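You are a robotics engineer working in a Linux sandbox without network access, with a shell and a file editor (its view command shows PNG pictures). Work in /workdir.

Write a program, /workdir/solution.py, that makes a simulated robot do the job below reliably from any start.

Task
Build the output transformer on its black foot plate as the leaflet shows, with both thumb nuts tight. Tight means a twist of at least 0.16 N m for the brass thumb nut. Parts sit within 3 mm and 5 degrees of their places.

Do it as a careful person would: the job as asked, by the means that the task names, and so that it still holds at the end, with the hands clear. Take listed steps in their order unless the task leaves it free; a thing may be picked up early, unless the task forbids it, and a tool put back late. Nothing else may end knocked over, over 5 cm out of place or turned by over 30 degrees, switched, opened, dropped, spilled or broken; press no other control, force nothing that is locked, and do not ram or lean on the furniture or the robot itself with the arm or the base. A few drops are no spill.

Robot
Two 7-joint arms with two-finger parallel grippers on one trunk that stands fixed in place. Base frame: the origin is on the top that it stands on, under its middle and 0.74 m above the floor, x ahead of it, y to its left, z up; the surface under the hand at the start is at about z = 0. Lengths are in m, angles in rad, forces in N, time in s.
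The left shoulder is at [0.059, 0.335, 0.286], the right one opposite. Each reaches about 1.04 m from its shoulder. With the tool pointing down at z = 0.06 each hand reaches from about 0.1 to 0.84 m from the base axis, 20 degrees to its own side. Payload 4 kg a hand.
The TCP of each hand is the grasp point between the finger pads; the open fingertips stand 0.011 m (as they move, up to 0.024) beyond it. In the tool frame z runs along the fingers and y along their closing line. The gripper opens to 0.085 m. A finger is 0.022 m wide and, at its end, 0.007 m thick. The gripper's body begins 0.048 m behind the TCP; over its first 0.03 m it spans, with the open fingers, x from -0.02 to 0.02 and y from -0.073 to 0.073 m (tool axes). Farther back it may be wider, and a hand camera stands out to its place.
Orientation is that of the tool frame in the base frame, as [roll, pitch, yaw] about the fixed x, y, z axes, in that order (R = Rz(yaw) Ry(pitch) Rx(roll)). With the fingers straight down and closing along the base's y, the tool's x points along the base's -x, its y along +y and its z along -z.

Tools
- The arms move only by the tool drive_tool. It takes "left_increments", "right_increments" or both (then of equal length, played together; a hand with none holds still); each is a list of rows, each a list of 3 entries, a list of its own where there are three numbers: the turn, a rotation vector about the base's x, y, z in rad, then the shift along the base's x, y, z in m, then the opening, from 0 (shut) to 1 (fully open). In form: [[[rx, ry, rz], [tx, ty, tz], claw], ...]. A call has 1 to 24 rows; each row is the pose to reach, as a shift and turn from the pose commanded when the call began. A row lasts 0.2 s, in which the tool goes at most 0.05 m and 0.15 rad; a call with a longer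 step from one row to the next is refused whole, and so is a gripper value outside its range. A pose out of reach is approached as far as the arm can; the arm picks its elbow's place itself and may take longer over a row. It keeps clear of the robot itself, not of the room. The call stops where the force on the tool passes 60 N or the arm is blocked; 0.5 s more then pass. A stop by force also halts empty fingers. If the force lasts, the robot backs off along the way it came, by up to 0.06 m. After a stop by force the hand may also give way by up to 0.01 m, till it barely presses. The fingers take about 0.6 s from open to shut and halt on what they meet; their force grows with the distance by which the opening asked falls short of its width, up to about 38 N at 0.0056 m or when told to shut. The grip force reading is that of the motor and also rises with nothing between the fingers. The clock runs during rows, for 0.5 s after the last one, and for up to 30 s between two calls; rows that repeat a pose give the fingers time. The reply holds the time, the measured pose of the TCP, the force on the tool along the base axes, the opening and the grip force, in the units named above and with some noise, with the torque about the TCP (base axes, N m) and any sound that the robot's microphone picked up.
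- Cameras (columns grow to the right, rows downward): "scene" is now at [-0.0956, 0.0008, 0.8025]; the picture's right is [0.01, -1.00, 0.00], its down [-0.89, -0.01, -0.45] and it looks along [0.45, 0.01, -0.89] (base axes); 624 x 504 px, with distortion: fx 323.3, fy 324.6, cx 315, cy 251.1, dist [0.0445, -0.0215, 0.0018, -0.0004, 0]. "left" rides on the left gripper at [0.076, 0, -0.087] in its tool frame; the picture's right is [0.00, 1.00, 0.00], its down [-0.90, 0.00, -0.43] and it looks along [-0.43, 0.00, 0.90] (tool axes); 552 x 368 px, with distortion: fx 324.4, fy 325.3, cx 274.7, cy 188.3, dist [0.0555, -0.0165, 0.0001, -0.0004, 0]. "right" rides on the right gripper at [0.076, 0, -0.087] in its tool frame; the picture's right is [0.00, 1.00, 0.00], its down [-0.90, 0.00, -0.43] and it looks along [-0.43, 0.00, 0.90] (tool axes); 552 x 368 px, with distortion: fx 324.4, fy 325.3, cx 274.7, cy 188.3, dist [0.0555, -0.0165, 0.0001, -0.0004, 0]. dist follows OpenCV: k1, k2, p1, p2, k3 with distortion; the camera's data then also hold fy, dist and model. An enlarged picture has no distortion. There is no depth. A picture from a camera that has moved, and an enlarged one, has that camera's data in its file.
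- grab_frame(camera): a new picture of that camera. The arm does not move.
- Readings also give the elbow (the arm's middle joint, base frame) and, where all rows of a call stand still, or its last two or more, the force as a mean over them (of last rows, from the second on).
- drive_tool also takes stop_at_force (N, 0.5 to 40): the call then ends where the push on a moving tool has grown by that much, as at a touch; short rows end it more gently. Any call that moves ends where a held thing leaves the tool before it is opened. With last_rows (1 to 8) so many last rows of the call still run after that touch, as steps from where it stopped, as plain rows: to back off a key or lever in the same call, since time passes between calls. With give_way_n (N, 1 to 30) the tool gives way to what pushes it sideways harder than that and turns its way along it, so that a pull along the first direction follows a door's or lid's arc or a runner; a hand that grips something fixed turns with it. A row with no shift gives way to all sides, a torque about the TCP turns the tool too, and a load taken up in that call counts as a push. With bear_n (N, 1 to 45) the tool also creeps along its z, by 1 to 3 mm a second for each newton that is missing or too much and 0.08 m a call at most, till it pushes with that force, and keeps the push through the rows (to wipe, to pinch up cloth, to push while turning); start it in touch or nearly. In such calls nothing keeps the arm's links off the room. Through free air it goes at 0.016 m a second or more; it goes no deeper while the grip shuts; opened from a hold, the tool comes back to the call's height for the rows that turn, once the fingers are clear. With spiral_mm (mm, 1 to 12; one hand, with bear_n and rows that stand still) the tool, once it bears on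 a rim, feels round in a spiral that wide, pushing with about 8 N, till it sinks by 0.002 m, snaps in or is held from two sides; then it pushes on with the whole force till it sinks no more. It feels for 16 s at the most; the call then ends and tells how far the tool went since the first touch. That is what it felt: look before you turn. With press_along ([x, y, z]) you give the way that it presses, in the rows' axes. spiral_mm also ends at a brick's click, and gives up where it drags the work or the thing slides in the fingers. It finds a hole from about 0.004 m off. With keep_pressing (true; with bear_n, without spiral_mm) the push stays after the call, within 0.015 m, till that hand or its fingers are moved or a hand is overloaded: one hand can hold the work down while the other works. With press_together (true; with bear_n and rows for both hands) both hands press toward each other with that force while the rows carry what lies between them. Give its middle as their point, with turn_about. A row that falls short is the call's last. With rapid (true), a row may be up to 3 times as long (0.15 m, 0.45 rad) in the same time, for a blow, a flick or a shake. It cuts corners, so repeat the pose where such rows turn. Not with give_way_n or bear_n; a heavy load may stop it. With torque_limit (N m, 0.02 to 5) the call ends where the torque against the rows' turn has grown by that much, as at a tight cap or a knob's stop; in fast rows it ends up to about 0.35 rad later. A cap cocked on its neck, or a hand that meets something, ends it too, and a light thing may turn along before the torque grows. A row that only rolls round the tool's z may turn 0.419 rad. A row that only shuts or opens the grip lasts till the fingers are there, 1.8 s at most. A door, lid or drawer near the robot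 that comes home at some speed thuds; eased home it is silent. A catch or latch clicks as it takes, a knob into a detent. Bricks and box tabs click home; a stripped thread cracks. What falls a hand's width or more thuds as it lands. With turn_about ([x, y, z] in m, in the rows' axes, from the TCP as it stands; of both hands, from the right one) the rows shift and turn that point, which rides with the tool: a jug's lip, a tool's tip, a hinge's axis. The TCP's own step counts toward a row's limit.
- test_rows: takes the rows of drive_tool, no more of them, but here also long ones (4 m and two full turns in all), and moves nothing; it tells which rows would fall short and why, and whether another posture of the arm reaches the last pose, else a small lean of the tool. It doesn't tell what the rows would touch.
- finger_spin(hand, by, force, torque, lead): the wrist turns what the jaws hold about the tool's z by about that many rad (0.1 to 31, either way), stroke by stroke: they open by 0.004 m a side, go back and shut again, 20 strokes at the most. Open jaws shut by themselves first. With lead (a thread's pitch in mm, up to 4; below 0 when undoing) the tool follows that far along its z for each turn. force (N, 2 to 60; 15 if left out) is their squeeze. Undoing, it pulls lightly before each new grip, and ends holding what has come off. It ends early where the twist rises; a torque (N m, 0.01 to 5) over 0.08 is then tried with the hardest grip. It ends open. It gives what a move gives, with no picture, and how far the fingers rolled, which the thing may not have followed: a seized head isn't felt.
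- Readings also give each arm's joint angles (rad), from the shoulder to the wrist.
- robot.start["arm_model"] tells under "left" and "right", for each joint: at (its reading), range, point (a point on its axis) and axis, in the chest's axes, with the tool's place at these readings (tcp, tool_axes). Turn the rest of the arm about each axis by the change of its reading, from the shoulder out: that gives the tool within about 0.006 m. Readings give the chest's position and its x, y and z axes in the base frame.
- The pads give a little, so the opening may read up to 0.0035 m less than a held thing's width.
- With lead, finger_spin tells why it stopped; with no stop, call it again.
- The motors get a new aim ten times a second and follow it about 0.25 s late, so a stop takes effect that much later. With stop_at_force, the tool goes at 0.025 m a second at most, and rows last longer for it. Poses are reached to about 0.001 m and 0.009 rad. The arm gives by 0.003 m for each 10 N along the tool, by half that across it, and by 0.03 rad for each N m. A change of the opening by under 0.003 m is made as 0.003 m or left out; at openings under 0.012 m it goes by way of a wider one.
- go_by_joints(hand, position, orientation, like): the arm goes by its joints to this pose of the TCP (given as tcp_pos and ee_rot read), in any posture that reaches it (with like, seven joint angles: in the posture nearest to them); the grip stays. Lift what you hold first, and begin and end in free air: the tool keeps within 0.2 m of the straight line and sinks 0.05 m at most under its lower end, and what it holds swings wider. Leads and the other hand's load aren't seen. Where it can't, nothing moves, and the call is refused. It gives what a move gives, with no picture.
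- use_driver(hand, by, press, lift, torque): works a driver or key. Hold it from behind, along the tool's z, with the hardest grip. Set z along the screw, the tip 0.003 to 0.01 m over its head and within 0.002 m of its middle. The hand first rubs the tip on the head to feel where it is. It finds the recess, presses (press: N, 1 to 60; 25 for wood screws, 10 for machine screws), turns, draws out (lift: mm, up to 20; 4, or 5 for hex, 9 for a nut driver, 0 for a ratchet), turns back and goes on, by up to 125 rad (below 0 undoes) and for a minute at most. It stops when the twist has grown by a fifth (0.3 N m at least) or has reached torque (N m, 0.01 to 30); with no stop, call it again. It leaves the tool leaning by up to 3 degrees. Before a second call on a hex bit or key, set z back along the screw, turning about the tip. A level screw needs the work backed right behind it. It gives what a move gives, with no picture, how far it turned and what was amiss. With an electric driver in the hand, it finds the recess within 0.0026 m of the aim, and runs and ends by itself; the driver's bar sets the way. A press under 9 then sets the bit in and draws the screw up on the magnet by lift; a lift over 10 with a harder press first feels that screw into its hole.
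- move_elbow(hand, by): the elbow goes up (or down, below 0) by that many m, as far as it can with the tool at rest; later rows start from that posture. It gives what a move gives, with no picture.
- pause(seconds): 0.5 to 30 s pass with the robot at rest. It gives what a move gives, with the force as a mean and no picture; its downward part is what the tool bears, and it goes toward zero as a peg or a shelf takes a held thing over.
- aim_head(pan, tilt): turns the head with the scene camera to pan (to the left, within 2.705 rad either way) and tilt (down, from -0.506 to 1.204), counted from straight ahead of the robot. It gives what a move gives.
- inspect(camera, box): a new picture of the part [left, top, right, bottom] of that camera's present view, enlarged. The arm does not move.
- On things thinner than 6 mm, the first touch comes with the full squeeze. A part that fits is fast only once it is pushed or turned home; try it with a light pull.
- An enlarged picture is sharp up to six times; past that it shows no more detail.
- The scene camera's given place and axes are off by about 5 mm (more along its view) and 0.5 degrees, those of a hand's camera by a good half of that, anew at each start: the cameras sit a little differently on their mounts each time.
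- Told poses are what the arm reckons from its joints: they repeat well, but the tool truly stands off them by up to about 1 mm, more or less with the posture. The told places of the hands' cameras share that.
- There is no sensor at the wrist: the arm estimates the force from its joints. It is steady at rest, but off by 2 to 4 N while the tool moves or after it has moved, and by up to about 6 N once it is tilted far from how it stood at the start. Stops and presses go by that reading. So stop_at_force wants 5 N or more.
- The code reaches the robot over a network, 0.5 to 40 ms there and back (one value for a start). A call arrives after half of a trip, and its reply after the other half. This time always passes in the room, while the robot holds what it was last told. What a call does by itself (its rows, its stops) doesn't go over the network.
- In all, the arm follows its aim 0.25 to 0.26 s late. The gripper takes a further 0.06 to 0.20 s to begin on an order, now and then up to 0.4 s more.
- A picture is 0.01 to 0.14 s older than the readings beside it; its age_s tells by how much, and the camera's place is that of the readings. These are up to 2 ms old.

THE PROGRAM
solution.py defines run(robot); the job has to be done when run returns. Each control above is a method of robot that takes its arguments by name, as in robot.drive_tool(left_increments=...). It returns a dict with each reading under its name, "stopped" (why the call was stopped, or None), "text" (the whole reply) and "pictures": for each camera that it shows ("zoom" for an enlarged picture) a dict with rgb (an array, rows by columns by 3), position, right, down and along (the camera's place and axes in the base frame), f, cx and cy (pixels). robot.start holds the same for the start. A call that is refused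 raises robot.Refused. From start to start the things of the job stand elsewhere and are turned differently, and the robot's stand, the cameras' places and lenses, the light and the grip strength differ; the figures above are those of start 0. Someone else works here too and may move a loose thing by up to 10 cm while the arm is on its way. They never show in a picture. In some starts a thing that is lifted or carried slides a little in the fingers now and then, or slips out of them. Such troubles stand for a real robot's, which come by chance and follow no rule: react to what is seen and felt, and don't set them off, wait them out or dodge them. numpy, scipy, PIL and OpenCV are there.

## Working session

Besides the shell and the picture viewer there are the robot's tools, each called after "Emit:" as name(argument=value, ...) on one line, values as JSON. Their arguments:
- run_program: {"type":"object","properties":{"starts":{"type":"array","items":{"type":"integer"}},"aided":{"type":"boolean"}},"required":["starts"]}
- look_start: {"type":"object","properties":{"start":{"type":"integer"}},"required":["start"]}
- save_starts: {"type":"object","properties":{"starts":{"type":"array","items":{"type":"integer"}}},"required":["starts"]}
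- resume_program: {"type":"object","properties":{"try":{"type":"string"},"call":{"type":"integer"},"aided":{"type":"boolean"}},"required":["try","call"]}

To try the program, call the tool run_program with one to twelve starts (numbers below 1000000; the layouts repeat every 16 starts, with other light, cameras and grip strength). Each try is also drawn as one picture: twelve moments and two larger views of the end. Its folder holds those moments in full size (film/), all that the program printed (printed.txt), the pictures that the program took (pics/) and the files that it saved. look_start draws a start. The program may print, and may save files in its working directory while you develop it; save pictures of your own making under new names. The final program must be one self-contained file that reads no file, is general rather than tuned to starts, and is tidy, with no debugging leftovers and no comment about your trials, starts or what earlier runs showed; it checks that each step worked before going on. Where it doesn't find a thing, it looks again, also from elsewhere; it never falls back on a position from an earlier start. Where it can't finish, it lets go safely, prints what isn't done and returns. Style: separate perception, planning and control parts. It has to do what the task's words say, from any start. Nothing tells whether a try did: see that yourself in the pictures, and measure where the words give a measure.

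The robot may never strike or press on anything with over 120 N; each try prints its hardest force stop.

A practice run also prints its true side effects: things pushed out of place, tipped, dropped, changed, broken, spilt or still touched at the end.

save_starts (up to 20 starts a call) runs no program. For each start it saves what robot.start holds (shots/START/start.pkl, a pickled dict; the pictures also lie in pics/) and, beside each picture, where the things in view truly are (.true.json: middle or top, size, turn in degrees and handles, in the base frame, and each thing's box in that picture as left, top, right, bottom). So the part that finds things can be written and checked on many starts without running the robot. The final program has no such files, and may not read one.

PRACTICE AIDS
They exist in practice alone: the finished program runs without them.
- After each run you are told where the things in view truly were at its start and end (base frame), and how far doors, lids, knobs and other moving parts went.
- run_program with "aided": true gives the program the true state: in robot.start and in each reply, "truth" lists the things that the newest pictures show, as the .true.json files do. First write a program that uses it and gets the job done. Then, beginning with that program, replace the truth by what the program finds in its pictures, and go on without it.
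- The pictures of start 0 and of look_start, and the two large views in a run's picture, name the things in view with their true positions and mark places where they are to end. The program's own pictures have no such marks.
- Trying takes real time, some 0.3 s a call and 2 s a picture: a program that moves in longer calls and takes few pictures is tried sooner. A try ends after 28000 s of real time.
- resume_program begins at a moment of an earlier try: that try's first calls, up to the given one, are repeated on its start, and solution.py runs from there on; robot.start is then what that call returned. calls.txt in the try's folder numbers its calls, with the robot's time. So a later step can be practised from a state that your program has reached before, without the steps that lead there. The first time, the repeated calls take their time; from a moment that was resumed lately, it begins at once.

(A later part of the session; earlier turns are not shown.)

```bash
cd /workdir && cat src/30_vision.py
```

```text
# ======================================================================================
# Perception: fitting a model's edges to pictures
# ======================================================================================

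BINS = 8     # directions into which edges are sorted for a search
GLARE = 150  # how bright the weakest channel of a clipped pixel is when its colour is lost


def camera_pose(picture):
    axes = np.column_stack([picture["right"], picture["down"], picture["along"]])
    return pose(picture["position"], Rotation.from_matrix(axes).as_matrix())


def hidden_from(eye, points, blockers):
    """Which of the points lie behind one of the blockers, each a shape with its pose."""
    hidden = np.zeros(len(points), bool)
    rays = points - eye
    for shape, T in blockers:
        share = np.clip(rays @ (T[:3, 3] - eye) / (rays * rays).sum(axis=1), 0, 1)
        near = ~hidden & (np.linalg.norm(eye + share[:, None] * rays - T[:3, 3], axis=1) < shape.reach)
        if near.any():
            back = inverse(T)
            hidden[near] = shape.hides(apply(back, points[near]), apply(back, eye))
    return hidden


class View:
    """A picture without distortion, its camera, and the known things that can hide others in it."""

    def __init__(self, picture, correction=np.eye(4), blockers=()):
        rgb = np.asarray(picture["rgb"], np.float32)
        self.f, self.centre = picture["f"], np.array([picture["cx"], picture["cy"]])
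        self.size = np.array(rgb.shape[1::-1])
        if picture.get("dist") is not None:
            wanted = np.array([[self.f, 0, self.centre[0]], [0, self.f, self.centre[1]], [0, 0, 1]])
            given = wanted.copy()
            given[1, 1] = picture["fy"]
            maps = cv2.initUndistortRectifyMap(given, np.array(picture["dist"]), None, wanted,
                                               tuple(self.size.tolist()), cv2.CV_32FC1)
            rgb = cv2.remap(rgb, *maps, cv2.INTER_CUBIC, borderMode=cv2.BORDER_REPLICATE)
        self.rgb = rgb
        self.gain = 150 / max(np.percentile(rgb[::4, ::4].mean(axis=2), 75), 40)
        self.told = camera_pose(picture)
        self.camera = self.told @ correction
        self.blockers, self.slop = list(blockers), 0.2 * MM
        self.cache, self.unexplained = {}, np.ones(rgb.shape[:2], np.float32)

    @property
    def eye(self):
        return self.camera[:3, 3]

    def relative_to(self, T):
        """The same picture, with all places reckoned in the frame T."""
        view, back = copy.copy(self), inverse(T)
        view.camera, view.blockers = back @ self.camera, [(shape, back @ P) for shape, P in self.blockers]
        return view

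    def without(self, known):
        """The same picture, with known things taken as hiding others and left out of searches."""
        view = copy.copy(self)
        view.blockers, view.cache, view.unexplained = self.blockers + list(known), {}, self.unexplained.copy()
        for shape, T in view.blockers:
            for solid in (solid for solid in shape.solids if solid.outlined):
                rim = solid.rim(3 * MM)
                points = apply(T, np.vstack([rim[0] + 2 * MM * rim[1] + s * solid.half[2] * EZ for s in SIDES]))
                if self.depth(points).min() > 0.02:
                    cv2.fillConvexPoly(view.unexplained, cv2.convexHull(self.project(points).astype(np.int32)), 0)
        return view

    def project(self, points):
        c = (np.asarray(points) - self.eye) @ self.camera[:3, :3]
        return c[..., :2] / np.maximum(c[..., 2:], 0.01) * self.f + self.centre

    def depth(self, points):
        return np.maximum((np.asarray(points) - self.eye) @ self.camera[:3, 2], 0.01)

    def scale(self, point):
        """Pixels per metre at that point."""
        return self.f / float(self.depth(point))

    def on_plane(self, pixels, z):
        pixels = np.asarray(pixels, float)
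        rays = np.concatenate([(pixels - self.centre) / self.f, np.ones_like(pixels[..., :1])], axis=-1)
        rays = rays @ self.camera[:3, :3].T
        toward = math.copysign(1, z - self.eye[2])
        return self.eye + rays * abs(z - self.eye[2]) / np.maximum(toward * rays[..., 2:], 0.05)

    def frames(self, pixels, margin=2):
        return ((pixels >= margin) & (pixels <= self.size - 1 - margin)).all(axis=-1)

    def blocked(self, points):
        return hidden_from(self.eye, points, self.blockers)

    def smoothed(self, sigma):
        level = max(0, round(2 * math.log2(sigma / 0.8)))
        if level not in self.cache:
            self.cache[level] = cv2.GaussianBlur(self.rgb * np.float32(self.gain), (0, 0), 0.8 * 2 ** (level / 2))
        return self.cache[level]

    def colours(self, points):
        pixels = self.project(points)
        pixels = np.round(pixels[self.frames(pixels)]).astype(int)
        return self.rgb[pixels[:, 1], pixels[:, 0]]

    def shrunk(self, cell):
        """The picture in cells of about that many pixels."""
        key = ("shrunk", max(0, round(3 * math.log2(cell))))
        if key not in self.cache:
            size = np.maximum(np.round(self.size / 2 ** (key[1] / 3)).astype(int), 8)
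            self.cache[key] = cv2.resize(self.smoothed(0.8), tuple(size.tolist()), interpolation=cv2.INTER_AREA)
        return self.cache[key]

    def edge_maps(self, cell, faintest):
        """For cells of about that many pixels: how well an edge of each direction is borne out."""
        small = self.shrunk(cell)
        key = ("edges", small.shape, faintest)
        if key not in self.cache:
            gx, gy = (cv2.Sobel(small, cv2.CV_32F, *order) / 8 for order in ((1, 0), (0, 1)))
            c, s = (gx * gx - gy * gy).sum(axis=2), 2 * (gx * gy).sum(axis=2)
            energy = np.hypot(c, s) + 1e-6
            strength = energy / (energy + max(faintest, 12 * np.median(energy)))
            strength *= cv2.resize(self.unexplained, small.shape[1::-1], interpolation=cv2.INTER_AREA)
            maps = []
            for k in range(BINS):
                agree = (1 + (c * math.cos(2 * math.pi * k / BINS) + s * math.sin(2 * math.pi * k / BINS)) / energy) / 2
                maps.append(cv2.GaussianBlur((strength * agree ** 6).astype(np.float32), (0, 0), 0.9))
            self.cache[key] = np.array(maps) - 0.5 * np.mean(maps, axis=0)
        return self.cache[key]

    def colour_map(self, cell, colour):
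        """For cells of about that many pixels: how like the colour each is. Glare tells nothing."""
        small = self.shrunk(cell)
        key = ("colour", small.shape, colour)
        if key not in self.cache:
            likeness = np.where(glaring(small / self.gain), 0.7, 1 / (1 + stray(small, colour) ** 6))
            self.cache[key] = likeness.astype(np.float32)
        return self.cache[key]


def glaring(rgb):
    return (rgb.max(axis=-1) > 245) & (rgb.min(axis=-1) > GLARE)


def stray(rgb, colour):
    """How far pixels are from a colour, in units of what the light can make of it."""
    red, green, blue = np.moveaxis(np.log(np.maximum(rgb, 1)), -1, 0)
    return np.hypot(red - green - colour[0], green - blue - colour[1]) / colour[2]


def outline(view, shape, T, use_blockers=True):
    """The edge points of a shape that a view shows: in the base frame, as pixels, and their normals."""
    points, tangents = shape.edges_seen_from(apply(inverse(T), view.eye))
    points, tangents = apply(T, points), tangents @ T[:3, :3].T
    pixels = view.project(points)
    along = view.project(points + 0.1 * MM * tangents) - pixels
    keep = np.linalg.norm(along, axis=1) > 0.25 * 0.1 * MM * view.f / view.depth(points)
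    if use_blockers:
        keep &= view.frames(pixels, 3)
        keep[keep] = ~view.blocked(points[keep])
    along = unit(along[keep])
    return points[keep], pixels[keep], np.column_stack([-along[:, 1], along[:, 0]])


def nearest_edges(view, pixels, normals, reach, grain):
    """How far along each normal (pixels) the likeliest edge of the picture lies; nan where there is none."""
    spacing = max(0.5, reach / 10, grain)
    image = view.smoothed(max(0.8, spacing))
    count = math.ceil(reach / spacing)
    steps = np.arange(-count - 2, count + 3) * spacing
    along = np.column_stack([normals[:, 1], -normals[:, 0]]) * max(1.5, 2 * spacing)
    lines = []
    for side in (-1, 0, 1):
        at = (pixels[:, None] + side * along[:, None] + steps[:, None] * normals[:, None]).astype(np.float32)
        lines.append(cv2.remap(image, at[..., 0], at[..., 1], cv2.INTER_CUBIC, borderMode=cv2.BORDER_REPLICATE))
    profile = sum(lines) / 3
    slope = np.linalg.norm(profile[:, 2:] - profile[:, :-2], axis=2)
    across = np.linalg.norm(lines[2] - lines[0], axis=2)[:, 2:-2] * spacing / max(1.5, 2 * spacing)
    before, here, after = slope[:, :-2], slope[:, 1:-1], slope[:, 2:]
    floor = 3.0 * max(1.0, math.sqrt(spacing / 0.5))
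    peaks = (here >= before) & (here > after) & (here > floor) & (here > 2 * across)
    merit = peaks * here / (here + 4 * floor) * np.exp(-(steps[2:-2] / reach) ** 2)
    rows, best = np.arange(len(pixels)), merit.argmax(axis=1)
    a, b, c = before[rows, best], here[rows, best], after[rows, best]
    offsets = steps[2:-2][best] + 0.5 * spacing * (a - c) / np.minimum(a - 2 * b + c, -1e-6)
    return np.where(merit[rows, best] > 0, offsets, np.nan)


def claimed_by_another(pixels, normals, offsets, gap):
    """Which of the edges found lie nearer to another edge of the model than to their own."""
    found = pixels + np.nan_to_num(offsets)[:, None] * normals
    along = np.column_stack([normals[:, 1], -normals[:, 0]])
    off = np.abs(found @ normals.T - (pixels * normals).sum(axis=1))
    beside = np.abs(found @ along.T - (pixels * along).sum(axis=1)) < gap
    rival = beside & (np.abs(normals @ normals.T) > 0.95) & (off < 0.7 * np.abs(offsets)[:, None] - 0.3)
    return rival.any(axis=1)


class Fit:
    """A pose that was found, the share of the model's edges (its ends above all) that bear it out, and how sure it is."""

    def __init__(self, T, quality, information):
        self.T, self.quality, self.information, self.merit = T, quality, information, None


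def spread(shift, lift, tip, spin):
    """Standard deviations of a pose: level shift, height, tilt and heading."""
    return np.array([shift, shift, lift, tip, tip, spin])


def refine(shape, T, views, sigma, reach=2.5 * MM, finest=0.4 * MM):
    """Draw the shape's edges on to those of the pictures, near the pose T. Each camera may be a little off."""
    expected, slips = T, np.zeros((len(views), 3))
    rounds = max(2, math.ceil(math.log(reach / finest) / math.log(1.45)))
    weights = np.diag(np.r_[sigma, np.repeat([view.slop for view in views], 3)] ** -2.0)
    step = np.zeros(len(weights))
    for now in [*np.geomspace(reach, finest, rounds), finest, finest]:
        step *= 0.15 / max(0.15, norm(step[3:6]))
        T, slips = nudged(T, step[:6]), slips + step[6:].reshape(-1, 3)
        terms = [edge_terms(view, shape, shifted(T, slip), now) for view, slip in zip(views, slips)]
        J, errors, limits, noise = [np.concatenate(column) for column in zip(*terms)]
        owners = np.repeat(np.eye(len(views)), [len(term[0]) for term in terms], axis=0)
        J = np.hstack([J, (owners[:, :, None] * J[:, None, :3]).reshape(len(J), slips.size)])
        errors = np.nan_to_num(errors, nan=1.0)
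        pull, step = weights @ np.r_[difference(expected, T), -slips.ravel()], np.zeros(len(weights))
        for _ in range(4):
            trust = np.maximum(1 - ((errors - J @ step) / limits) ** 2, 0) ** 2
            weighted = J.T * trust / noise ** 2
            information = weighted @ J
            step = np.linalg.solve(information + weights, weighted @ errors + pull)
    borne_out = np.abs(errors) < 0.6 * limits
    quality, ends = borne_out.sum() / max(len(J), 1), np.abs(J[:, :3] @ T[:3, 0]) > 0.6
    if ends.sum() > 15:
        quality = min(quality, borne_out[ends].mean() + 0.35)
    return Fit(T, float(quality), information[:6, :6])


def edge_terms(view, shape, T, reach):
    """For each edge point in view: its motion with the pose, its error, the error's limit and its noise (m)."""
    points, pixels, normals = outline(view, shape, T)
    if not len(points):
        return np.zeros((0, 6)), np.zeros(0), np.zeros(0), np.zeros(0)
    scale = view.f / view.depth(points)
    typical = float(np.median(scale))
    limit = max(reach * typical, 1.5 * shape.grain * typical, 1.3)
    offsets = nearest_edges(view, pixels, normals, limit, shape.grain * typical)
    offsets[claimed_by_another(pixels, normals, offsets, 0.55 * shape.step * typical)] = np.nan
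    slant = (normals * (pixels - view.centre)).sum(axis=1) / view.f
    motion = np.column_stack([normals, -slant]) @ view.camera[:3, :3].T
    J = np.hstack([motion, np.cross(points - T[:3, 3], motion)])
    noise = math.hypot(0.2 / typical, 0.04 * MM) * math.sqrt(max(len(points), 20) / 10)
    return J, offsets / scale, limit / scale, np.full(len(points), noise)


def search(view, shape, guesses, reach, cell, keep=4, colour=None, apart=0.0):
    """Slide each guessed pose over the picture, level and up to `reach` far; the best few that lie apart, with scores.

    Given a colour, the shape must be filled with it, and its edges must be borne out both along and across.
    """
    scale = view.scale(guesses[0][:3, 3])
    maps = view.edge_maps(cell * scale, min(150.0, 20 * (cell / MM) ** 2))
    if colour:
        maps = np.concatenate([maps, view.colour_map(cell * scale, colour)[None]])
    shrink = maps.shape[:0:-1] / view.size
    radius = math.ceil(reach * scale * shrink[0])
    maps = np.pad(maps, ((0, 0), (2 * radius, 2 * radius), (2 * radius, 2 * radius)))
    windows = np.lib.stride_tricks.sliding_window_view(maps, (2 * radius + 1,) * 2, axis=(1, 2))

    def mean_under(pixels, layers, most):
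        thin = slice(None, None, 1 + len(pixels) // most)
        cells = np.round((pixels[thin] + 0.5) * shrink - 0.5).astype(int) + radius
        near = ((cells >= 0) & (cells < windows.shape[2:0:-1])).all(axis=1)
        return windows[layers[thin][near], cells[near, 1], cells[near, 0]].sum(axis=0) / math.sqrt(max(1, near.sum() * len(near)))

    found = []
    for T in guesses:
        _, pixels, normals = outline(view, shape, T, use_blockers=False)
        angles = np.arctan2(normals[:, 1], normals[:, 0])
        layers = np.round(angles / math.pi * BINS).astype(int) % BINS
        if colour:
            lengthwise = np.cos(2 * angles - np.angle(np.exp(2j * angles).sum())) > 0
            along, across = (np.maximum(mean_under(pixels[which], layers[which], 70), 0) for which in (lengthwise, ~lengthwise))
            filled = mean_under(view.project(apply(T, shape.inside)), np.full(len(shape.inside), BINS), 23)
            scores = np.sqrt(along * across) * np.minimum(filled / 0.65, 1)
        else:
            scores = mean_under(pixels, layers, 150)
        row, column = np.unravel_index(scores.argmax(), scores.shape)
        pixel = view.project(T[:3, 3]) + (np.array([column, row]) - radius) / shrink
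        if scores[row, column] > 0:
            found.append((float(scores[row, column]), pose(view.on_plane(pixel, T[2, 3]), T[:3, :3])))
    best = []
    for score, T in sorted(found, key=lambda item: -item[0]):
        if len(best) < keep and all(norm(difference(T, other) * np.repeat([1, shape.reach], 3)) > apart for _, other in best):
            best.append((score, T))
    return best


def candidates(shape, guesses, views, sigma, reach, cell=1.0 * MM, keep=4, finest=0.4 * MM, colour=None):
    """The fits that a search from these guesses in the first view leads to."""
    leads = search(views[0], shape, guesses, reach, cell, keep, colour, 2.5 * cell) if guesses else []
    return [refine(shape, T, views, sigma, 2.5 * cell, finest) for _, T in leads]


def locate(*arguments, **options):
    """The best of the candidates, or None."""
    return max(candidates(*arguments, **options), key=lambda fit: fit.quality, default=None)


def calibrate(sightings):
    """A hand camera's true place on its mount, from fits of the foot plate seen from several sides."""
    slop = np.diag(spread(0.25 * MM, 0.25 * MM, 0.001, 0.001) ** 2)
    whiten = [np.linalg.cholesky(np.linalg.inv(np.linalg.inv(fit.information + np.eye(6)) + slop)).T
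              for _, fit in sightings]
    level = on_table(sightings[0][1].T)

    def misfit(x):
        correction, foot = pose(x[:3], rot(x[3:6])), nudged(level, x[6:])
        errors = [w @ difference(view.told @ correction @ inverse(view.camera) @ fit.T, foot)
                  for w, (view, fit) in zip(whiten, sightings)]
        return np.concatenate(errors + [x[:6] / spread(4 * MM, 7 * MM, 0.008, 0.008),
                                        x[6:] / spread(1, 0.7 * MM, 0.001, 1)])

    x = least_squares(misfit, np.zeros(12), x_scale=MM, loss="soft_l1", f_scale=2).x
    return pose(x[:3], rot(x[3:6])), nudged(level, x[6:])
```

```bash
cd /workdir && cat src/35_world.py src/37_survey.py
```

```text
# ======================================================================================
# Perception: where the parts are
# ======================================================================================

LOOSE = spread(0.01, 0.006, 0.15, 0.2)
KNOWN = spread(2 * MM, 1.5 * MM, 0.003, 0.01)
HELD = np.array([4 * MM, 1.2 * MM, 2 * MM, 0.015, 0.1, 0.015])
CERTAIN, SURE, LIKELY, POSSIBLE = 0.97, 0.88, 0.72, 0.55  # grades of merit


class Thing:
    """Something with a place, and the room to be left round it."""

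    def __init__(self, shape, T, margin=0.0):
        self.shape, self.T, self.margin = shape, T, margin


class Part(Thing):
    def __init__(self, kind, T, doubtful=False):
        super().__init__(kind.shape, T, 1.5 * MM)
        self.kind, self.doubtful, self.failed_grips = kind, doubtful, []


class World:
    """What has been seen of the bench. The foot plate comes first among the things that are built."""

    def __init__(self, shoulders):
        self.table, self.mast = Thing(TABLE, pose()), Thing(MAST, pose(), 0.015)
        self.bases = [Thing(ARM_BASE, pose(shoulder * [1, 1, 0]), 0.015) for shoulder in shoulders]
        self.board = self.foot = self.clutter = None
        self.surfaces, self.furniture = [self.table], [self.mast]
        self.leaflets, self.stands, self.loose, self.built = [], [], [], []
        self.last_seen = {}  # for each kind, where a part of it was seen last before it went missing

    def furnish(self, board, leaflets):
        self.board, self.clutter = Thing(BOARD, board), Thing(BEYOND_MAT, board)
        self.surfaces = [self.table, self.board]
        self.stands = [Thing(shape, board @ T) for _, shape, T in STANDS]
        self.leaflets = [Thing(LEAFLET, T, 4 * MM) for T in leaflets]
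        self.furniture = [self.mast, self.clutter, Thing(WALL, board, 0.02), *self.leaflets]

    def things(self, besides=None):
        everything = self.surfaces + self.furniture + self.bases + self.stands + self.built + self.loose
        return [thing for thing in everything if thing is not besides]

    def blockers(self, besides=None):
        """The shapes that can hide something from a camera."""
        movable = [(thing.shape, thing.T) for thing in self.built + self.loose + self.leaflets if thing is not besides]
        return movable + [(BOARD_BULK, self.board.T), (MAST_FOOT, self.mast.T)] + [(ARM_FOOT, base.T) for base in self.bases]

    def missing(self):
        """How many parts of each kind are neither built in nor known to lie anywhere."""
        known = collections.Counter(part.kind for part in self.built[1:] + self.loose)
        return collections.Counter(step.kind for step in STEPS) - known

    def beyond_board(self, points):
        """How far points lie beyond the board's rim; negative on the board."""
        return BOARD.solids[0].side_distance(apply(inverse(self.board.T), points))

    def outward(self, point):
        """The way off the board across the rim that is nearest to a point."""
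        local = apply(inverse(self.board.T), point)
        axis = int((np.abs(local[:2]) - BOARD.high[:2]).argmax())
        return self.board.T[:3, axis] * math.copysign(1, local[axis])

    def ground(self, point):
        """The height of the board or the table under a point."""
        return BOARD_TOP * MM if self.beyond_board(point) < 0 else 0.0

    def sunk(self, points):
        """How deep the deepest of the points lies in the table or the board; negative if all are above them."""
        return float(((self.beyond_board(points) < -1 * MM) * BOARD_TOP * MM - points[:, 2]).max())

    def gap(self, points):
        """How far the points are from the nearest thing that could bear them."""
        return min(thing.shape.distance(apply(inverse(thing.T), points)).min()
                   for thing in self.surfaces + self.stands + self.built + self.loose)

    def floor(self, point):
        """The height of the uppermost fixed surface under a point."""
        tops = [thing.T[2, 3] + solid.centre[2] + solid.half[2] * thing.T[2, 2] for thing in self.stands + self.built
                for solid in thing.shape.solids if solid.side_distance(apply(inverse(thing.T), point)) < 0]
        return max(tops, default=self.ground(point))

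    def rest(self, kind, R, point):
        """The pose of a part that lies over a point. On a stand, the clamp's lips hang down beside it."""
        floor = self.floor(point)
        if kind is CLAMP and R[2, 2] > 0.9 and floor > self.ground(point):
            return pose([*point[:2], floor + CLAMP.shape.high[2]], R)
        return lying(kind, R, point, floor)


@functools.cache
def attitudes(kind, thoroughness):
    """Orientations to look for: 0 upright, 1 every way in which the part can lie level, 2 any way at all."""
    rests = [rest for rest, _ in kind.rests[:None if thoroughness else 1]]
    step = np.clip(4.5 * MM / kind.shape.reach, 0.06, 0.3) * (1.5 if thoroughness == 2 else 1)
    if thoroughness == 2:
        ups = unit(grid(*[[-1, -0.4, 0, 0.4, 1]] * 3))
        rests = [swing(up + 1e-6 * EX, EZ) for up in ups if norm(up) > 0.5 and (up[2] > 0 or len(kind.rests) > 1)]
    found = []
    for rest in rests:
        alike = np.array([rest @ S[:3, :3] for S in kind.symmetries])
        if all((alike[:, 2] @ other[2]).max() < 0.95 for other, _ in found):
            period = 2 * math.pi / (np.abs(alike[:, 2] - rest[2]).max(axis=1) < 0.01).sum()
            found.append((rest, np.arange(0, period, step) if period > 1 else [0.0]))
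    return [rot(EZ * spin) @ rest for rest, spins in found for spin in spins]


def lying(kind, R, point, floor):
    return pose([*point[:2], floor + kind.height(R)], R)


def level_poses(kind, point, world):
    return [world.rest(kind, R, point) for R in attitudes(kind, 1)]


def slanting_poses(kind, point, world):
    """Ways in which a part with its middle over that point can lie with one side up on the board's rim."""
    beyond, outward = world.beyond_board(point), world.outward(point)
    poses = []
    for R in attitudes(kind, 1):
        reach = float((kind.shape.skin @ R.T @ outward).max())
        if -0.012 < beyond < reach + 0.012:
            for run in (1.8 * reach, 1.1 * reach):
                slope = math.asin(min(BOARD_TOP * MM / run, 0.8))
                poses.append(lying(kind, rot(np.cross(EZ, outward) * slope) @ R, point, 0))
    return poses


def share_shown(shape, T, view):
    """The share of a shape's edges that are within the picture and not behind anything known."""
    return len(outline(view, shape, T)[0]) / max(1, len(outline(view, shape, T, use_blockers=False)[0]))


def share_marked(shape, T, points, view):
    """The share of some points of a shape at which the picture shows an edge though the shape has none."""
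    pixels, scale = view.project(points), view.scale(T[:3, 3])
    edges, k = outline(view, shape, T, use_blockers=False)[1], max(1, round(0.6 * MM * scale))
    plain = np.linalg.norm(pixels[:, None] - edges, axis=2).min(axis=1, initial=np.inf) > max(2 * MM * scale, 3)
    x, y = np.round(pixels[plain & view.frames(pixels, k + 1)]).astype(int).T
    image = view.smoothed(max(0.8, 0.3 * MM * scale))
    slope = np.hypot((image[y, x + k] - image[y, x - k]).mean(axis=1), (image[y + k, x] - image[y - k, x]).mean(axis=1))
    return (slope > 20).sum() / max(len(slope), 30)


def merit(kind, fit, view):
    """About 1 for a right fit; less where few edges bear it out, little of the part shows or its faces look wrong."""
    points = apply(fit.T, kind.shape.inside)
    shown = points[~view.blocked(points)]
    colours = view.colours(shown)
    colours = colours[~glaring(colours)]
    off_colour = np.median(stray(colours, kind.colour)) - 1 if len(colours) > 0.1 * len(points) else 0.0
    marked = 0.0 if kind.turned else share_marked(kind.shape, fit.T, shown[:200], view) - 0.12
    support = fit.quality / kind.clarity * min(1.0, share_shown(kind.shape, fit.T, view) / 0.6)
    return support - 0.5 * max(0.0, off_colour) - max(0.0, marked)


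def settled(kind, fit, views, world):
    """The fit again with the part resting on the bench, and level if the pictures allow that."""
    view, up, R = views[0], fit.T[2, :3], kind.squared(fit.T[:3, :3])
    sunk = world.sunk(apply(fit.T, kind.shape.skin))
    options = [(fit.T[:3, :3], fit.T[2, 3] + sunk, 0.15)] if sunk > 1 * MM or len(views) == 1 else []
    if angle_between(R[2], up) < 0.05 + 1.5 * MM / kind.shape.reach + 0.3 * (len(views) == 1):
        options = [(R, world.rest(kind, R, fit.T[:3, 3])[2, 3], 0.003), (R, fit.T[2, 3], 0.003)][:1 + (sunk < 0)] + options
    for R, height, tip in options:
        if abs(height - fit.T[2, 3]) < 0.03 * view.depth(fit.T[:3, 3]):
            start = pose(view.on_plane(view.project(fit.T[:3, 3]), height), R)
            again = refine(kind.shape, start, views, spread(5 * MM, 0.6 * MM, tip, 0.1), 1.5 * MM)
            if again.quality > fit.quality - (0.12 if sunk > 2 * MM else 0.05):
                again.T[2, 3] = height if tip < 0.01 else again.T[2, 3]
                return again
    return fit


def follow(kind, T, views, world, reach=0.015, thoroughness=2):
    """Find a part near a pose; the newest picture comes first. None if it isn't there."""
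    point, cell = T[:3, 3], np.clip(kind.shape.reach / 25, 0.7 * MM, 1.5 * MM)
    stages = [lambda: [nudged(T, np.r_[0, 0, 0, EZ * a]) for a in (0, -0.1, 0.1)],
              lambda: level_poses(kind, point, world),
              lambda: slanting_poses(kind, point, world),
              lambda: [pose(point, R) for R in attitudes(kind, 2)]]

    def worth(fit):
        skin = apply(fit.T, kind.shape.skin)
        amiss = max(world.sunk(skin), world.gap(skin) - 0.01) / views[0].depth(point)
        return merit(kind, fit, views[0]) - 8 * max(0.0, amiss - 0.02)

    best, to_beat = None, POSSIBLE
    for stage in stages[:4 if kind.turned else (1, 3, 4)[thoroughness]]:
        fit = max(candidates(kind.shape, stage(), views, LOOSE, reach, cell, 7, colour=kind.colour), key=worth, default=None)
        if fit is not None and worth(fit) > to_beat:
            best, to_beat = fit, worth(fit) + 0.03
        if to_beat > CERTAIN and not kind.turned:
            break
    if best is not None:
        best = settled(kind, best, views, world)
        best.T, best.merit = kind.nearest(best.T, T), worth(best)
    return best


def find_in_hand(kind, expected, views):
    """Find a held part in pictures reckoned in the tool's frame. It may have slid or swung between the pads."""
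    expected = pose(expected[:3, 3], kind.squared(expected[:3, :3], EY))
    best = refine(kind.shape, expected, views, HELD, 2.0 * MM)
    others = [refine(kind.shape, shifted(expected, shift), views, HELD, 1.2 * MM)
              for shift in grid((-2.5, 0, 2.5), [0], (-2.5, 0, 2.5)) * MM]
    if max(fit.quality for fit in [best, *others]) < 0.7:
        pivot = pose(EZ * (fingertip(kind.size[1]) - 4 * MM))
        guesses = [shifted(pivot @ turn(EY * a) @ inverse(pivot) @ expected, EZ * z * MM)
                   for a in np.radians(np.arange(-48, 49, 4)) for z in (-3, 0, 3, 6, 10)]
        others += candidates(kind.shape, guesses, views, HELD, 0.012, keep=6)
    other = max(others, key=lambda fit: fit.quality)
    return other if other.quality > best.quality + 0.07 else best


def find_near_seat(kind, seat, views):
    """Find a part that may have stuck on the way to its seat, or lies askew; None if it isn't there."""
    tips = [np.zeros(3)] + [a * seat[:3, axis] for axis in (0, 1) for a in (-0.4, -0.2, 0.2, 0.4)]
    guesses = [nudged(seat, np.r_[EZ * z * MM, tip + EZ * spin]) for z in range(0, 41, 4) for tip in tips
               for spin in ((0,) if kind.turned else (-0.12, 0, 0.12))]
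    fit = locate(kind.shape, guesses, views, LOOSE, 0.02, keep=8, colour=kind.colour)
    return fit if fit is not None and merit(kind, fit, views[0]) > LIKELY else None


def find_known(shape, T, views):
    """Find something that is within a millimetre or two of a pose. Little of it may show, so steps are short."""
    shifts = np.vstack([np.zeros(3), *(side * np.diag([1.2, 1.2, 2.0]) * MM for side in SIDES)])
    fits = [refine(shape, shifted(T, shift), views, KNOWN, 1.0 * MM) for shift in shifts]
    fits.append(refine(shape, T, views, KNOWN, 2.5 * MM))
    return max(fits, key=lambda fit: fit.quality - 30 * norm(fit.T[:3, 3] - T[:3, 3]))


# ======================================================================================
# Perception: searching the bench
# ======================================================================================

BENCH = spread(0.02, 0.02, 0.02, 0.05)


def find_board(view):
    places = grid(np.arange(0.2, 0.56, 0.07), np.arange(-0.35, 0.36, 0.07), np.arange(-0.3, 0.31, 0.05) - math.pi / 2)
    fit = locate(BOARD, [pose([x, y, 0], rot(EZ * a)) for x, y, a in places], [view],
                 spread(0.02, 0.006, 0.01, 0.05), 0.04, 0.006, 10, 0.003)
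    return on_table(fit.T) if fit is not None and fit.quality > 0.5 else None


def find_leaflets(view, board):
    """The leaflets that lean behind the board and beside it."""
    fits = []
    for x in np.arange(-0.75, 0.2, 0.15):
        guesses = [board @ pose([x, 0.16, LEAFLET_FOOT], rot(EZ * a) @ rot(EX * LEAFLET_LEAN))
                   for a in np.arange(-0.3, 0.31, 0.03)]
        fits.append(locate(LEAFLET, guesses, [view], np.array([0.02, 0.02, 0.002, 0.01, 0.01, 0.05]), 0.09, 0.006, 2, 0.003))
    found = []
    for fit in sorted(filter(None, fits), key=lambda fit: -fit.quality):
        if fit.quality > 0.6 and all(norm(fit.T[:3, 3] - T[:3, 3]) > 0.35 for T in found):
            found.append(fit.T)
    return found


def find_foot(view, expected, reach):
    guesses = [nudged(expected, np.r_[EZ * z, EZ * a]) for z in (-0.006, 0, 0.006) for a in (-0.025, 0, 0.025)]
    fit = locate(FOOT, guesses, [view], BENCH, reach, keep=3, finest=0.5 * MM)
    return fit if fit is not None and fit.quality > 0.5 else None


class Patch:
    """A level rectangle of the bench, given by its frame and half its sides."""

    def __init__(self, T, half):
        self.T, self.half = T, np.array(half)
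        self.middle = T[:3, 3]
        self.corners = apply(T, grid(SIDES, SIDES, [0]) * [*half, 0])

    def split(self, columns, rows):
        half = self.half / [columns, rows]
        middles = (2 * grid(range(columns), range(rows)) + 1) * half - self.half
        return [Patch(self.T @ pose([x, y, 0]), half) for x, y in middles]

    def holds(self, point):
        return bool((np.abs(apply(inverse(self.T), point)[:2]) <= self.half).all())


def leads(kind, sights, world, thoroughness):
    """Poses at which a part may lie, each with the view that suggests it: on its stand, then the likeliest first."""
    cell, found = np.clip(kind.shape.reach / 16, 1.2 * MM, 2.5 * MM), []
    stands = [world.board.T @ T for owner, _, T in STANDS if owner is kind]
    for view, windows in sights:
        for window in windows:
            ground = np.mean([world.ground(corner) for corner in window.corners])
            guesses = [lying(kind, R, window.middle, ground) for R in attitudes(kind, thoroughness)]
            scored = search(view, kind.shape, guesses, window.half.max() + 0.008, cell, 3, kind.colour, 0.4 * kind.shape.reach)
            for T in (T for T in stands if window.holds(T[:3, 3])):
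                on_stand = search(view, kind.shape, [world.rest(kind, T[:3, :3], T[:3, 3])], 0.008, cell, 1, kind.colour)
                scored += [(score + 1, P) for score, P in on_stand]
            found += [(score, T, view) for score, T in scored]
    for _, T, view in sorted(found, key=lambda lead: -lead[0]):
        height = world.rest(kind, T[:3, :3], T[:3, 3])[2, 3]
        yield pose(view.on_plane(view.project(T[:3, 3]), height), T[:3, :3]), view


def pick_out(sights, world, thoroughness, least, decoys):
    """Add missing parts of at least that merit to the world, from views given with the windows to search in them."""
    sights = [(view.without(world.blockers()), windows) for view, windows in sights]
    doubtful = []
    for kind in sorted(world.missing(), key=lambda kind: kind.colour is GREY):
        tried = [decoy for decoy in decoys if decoy.kind is kind]
        for T, view in leads(kind, sights, world, thoroughness if kind.turned else min(thoroughness, 1)):
            if not world.missing()[kind] or len(tried) > len(decoys) + (16, 10, 4)[thoroughness]:
                break
            if taken(Part(kind, T), tried + world.loose, 0.5):
                continue
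            tried.append(Part(kind, T))
            fit = follow(kind, T, [view], world, 0.012, thoroughness)
            if fit is not None and fit.merit > least:
                part = Part(kind, fit.T, fit.merit < CERTAIN)
                doubtful.append((fit.merit - 0.2 * taken(part, [world.clutter], 0.5), part))
                if doubtful[-1][0] > CERTAIN and not taken(part, world.built + world.loose):
                    world.loose.append(part)
    for worth, part in sorted(doubtful, key=lambda item: -item[0]):
        if worth > least and world.missing()[part.kind] and not taken(part, world.built + world.loose + world.bases):
            world.loose.append(part)


def taken(part, others, share=0.15):
    """Whether a part would have to lie inside one of the others by that share of its bulk, or in its very place."""
    return any((other.shape.distance(apply(inverse(other.T) @ part.T, part.shape.inside)) < 0).mean() > share
               or (other.shape is part.shape and norm(part.T[:3, 3] - other.T[:3, 3]) < max(part.kind.size[2] / 2, 4 * MM))
               for other in others)


def forget_moved(views, world):
    """Drop those loose parts from the world that the views ought to show and don't."""
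    for part in list(world.loose):
        shown = [view.without(world.blockers(part)) for view in views if view.frames(view.project(part.T[:3, 3]), 20)]
        view = max(shown, key=lambda view: share_shown(part.shape, part.T, view), default=None)
        if view is not None and share_shown(part.shape, part.T, view) > 0.8:
            if follow(part.kind, part.T, [view], world, 0.008, 0) is None:
                world.loose.remove(part)
```

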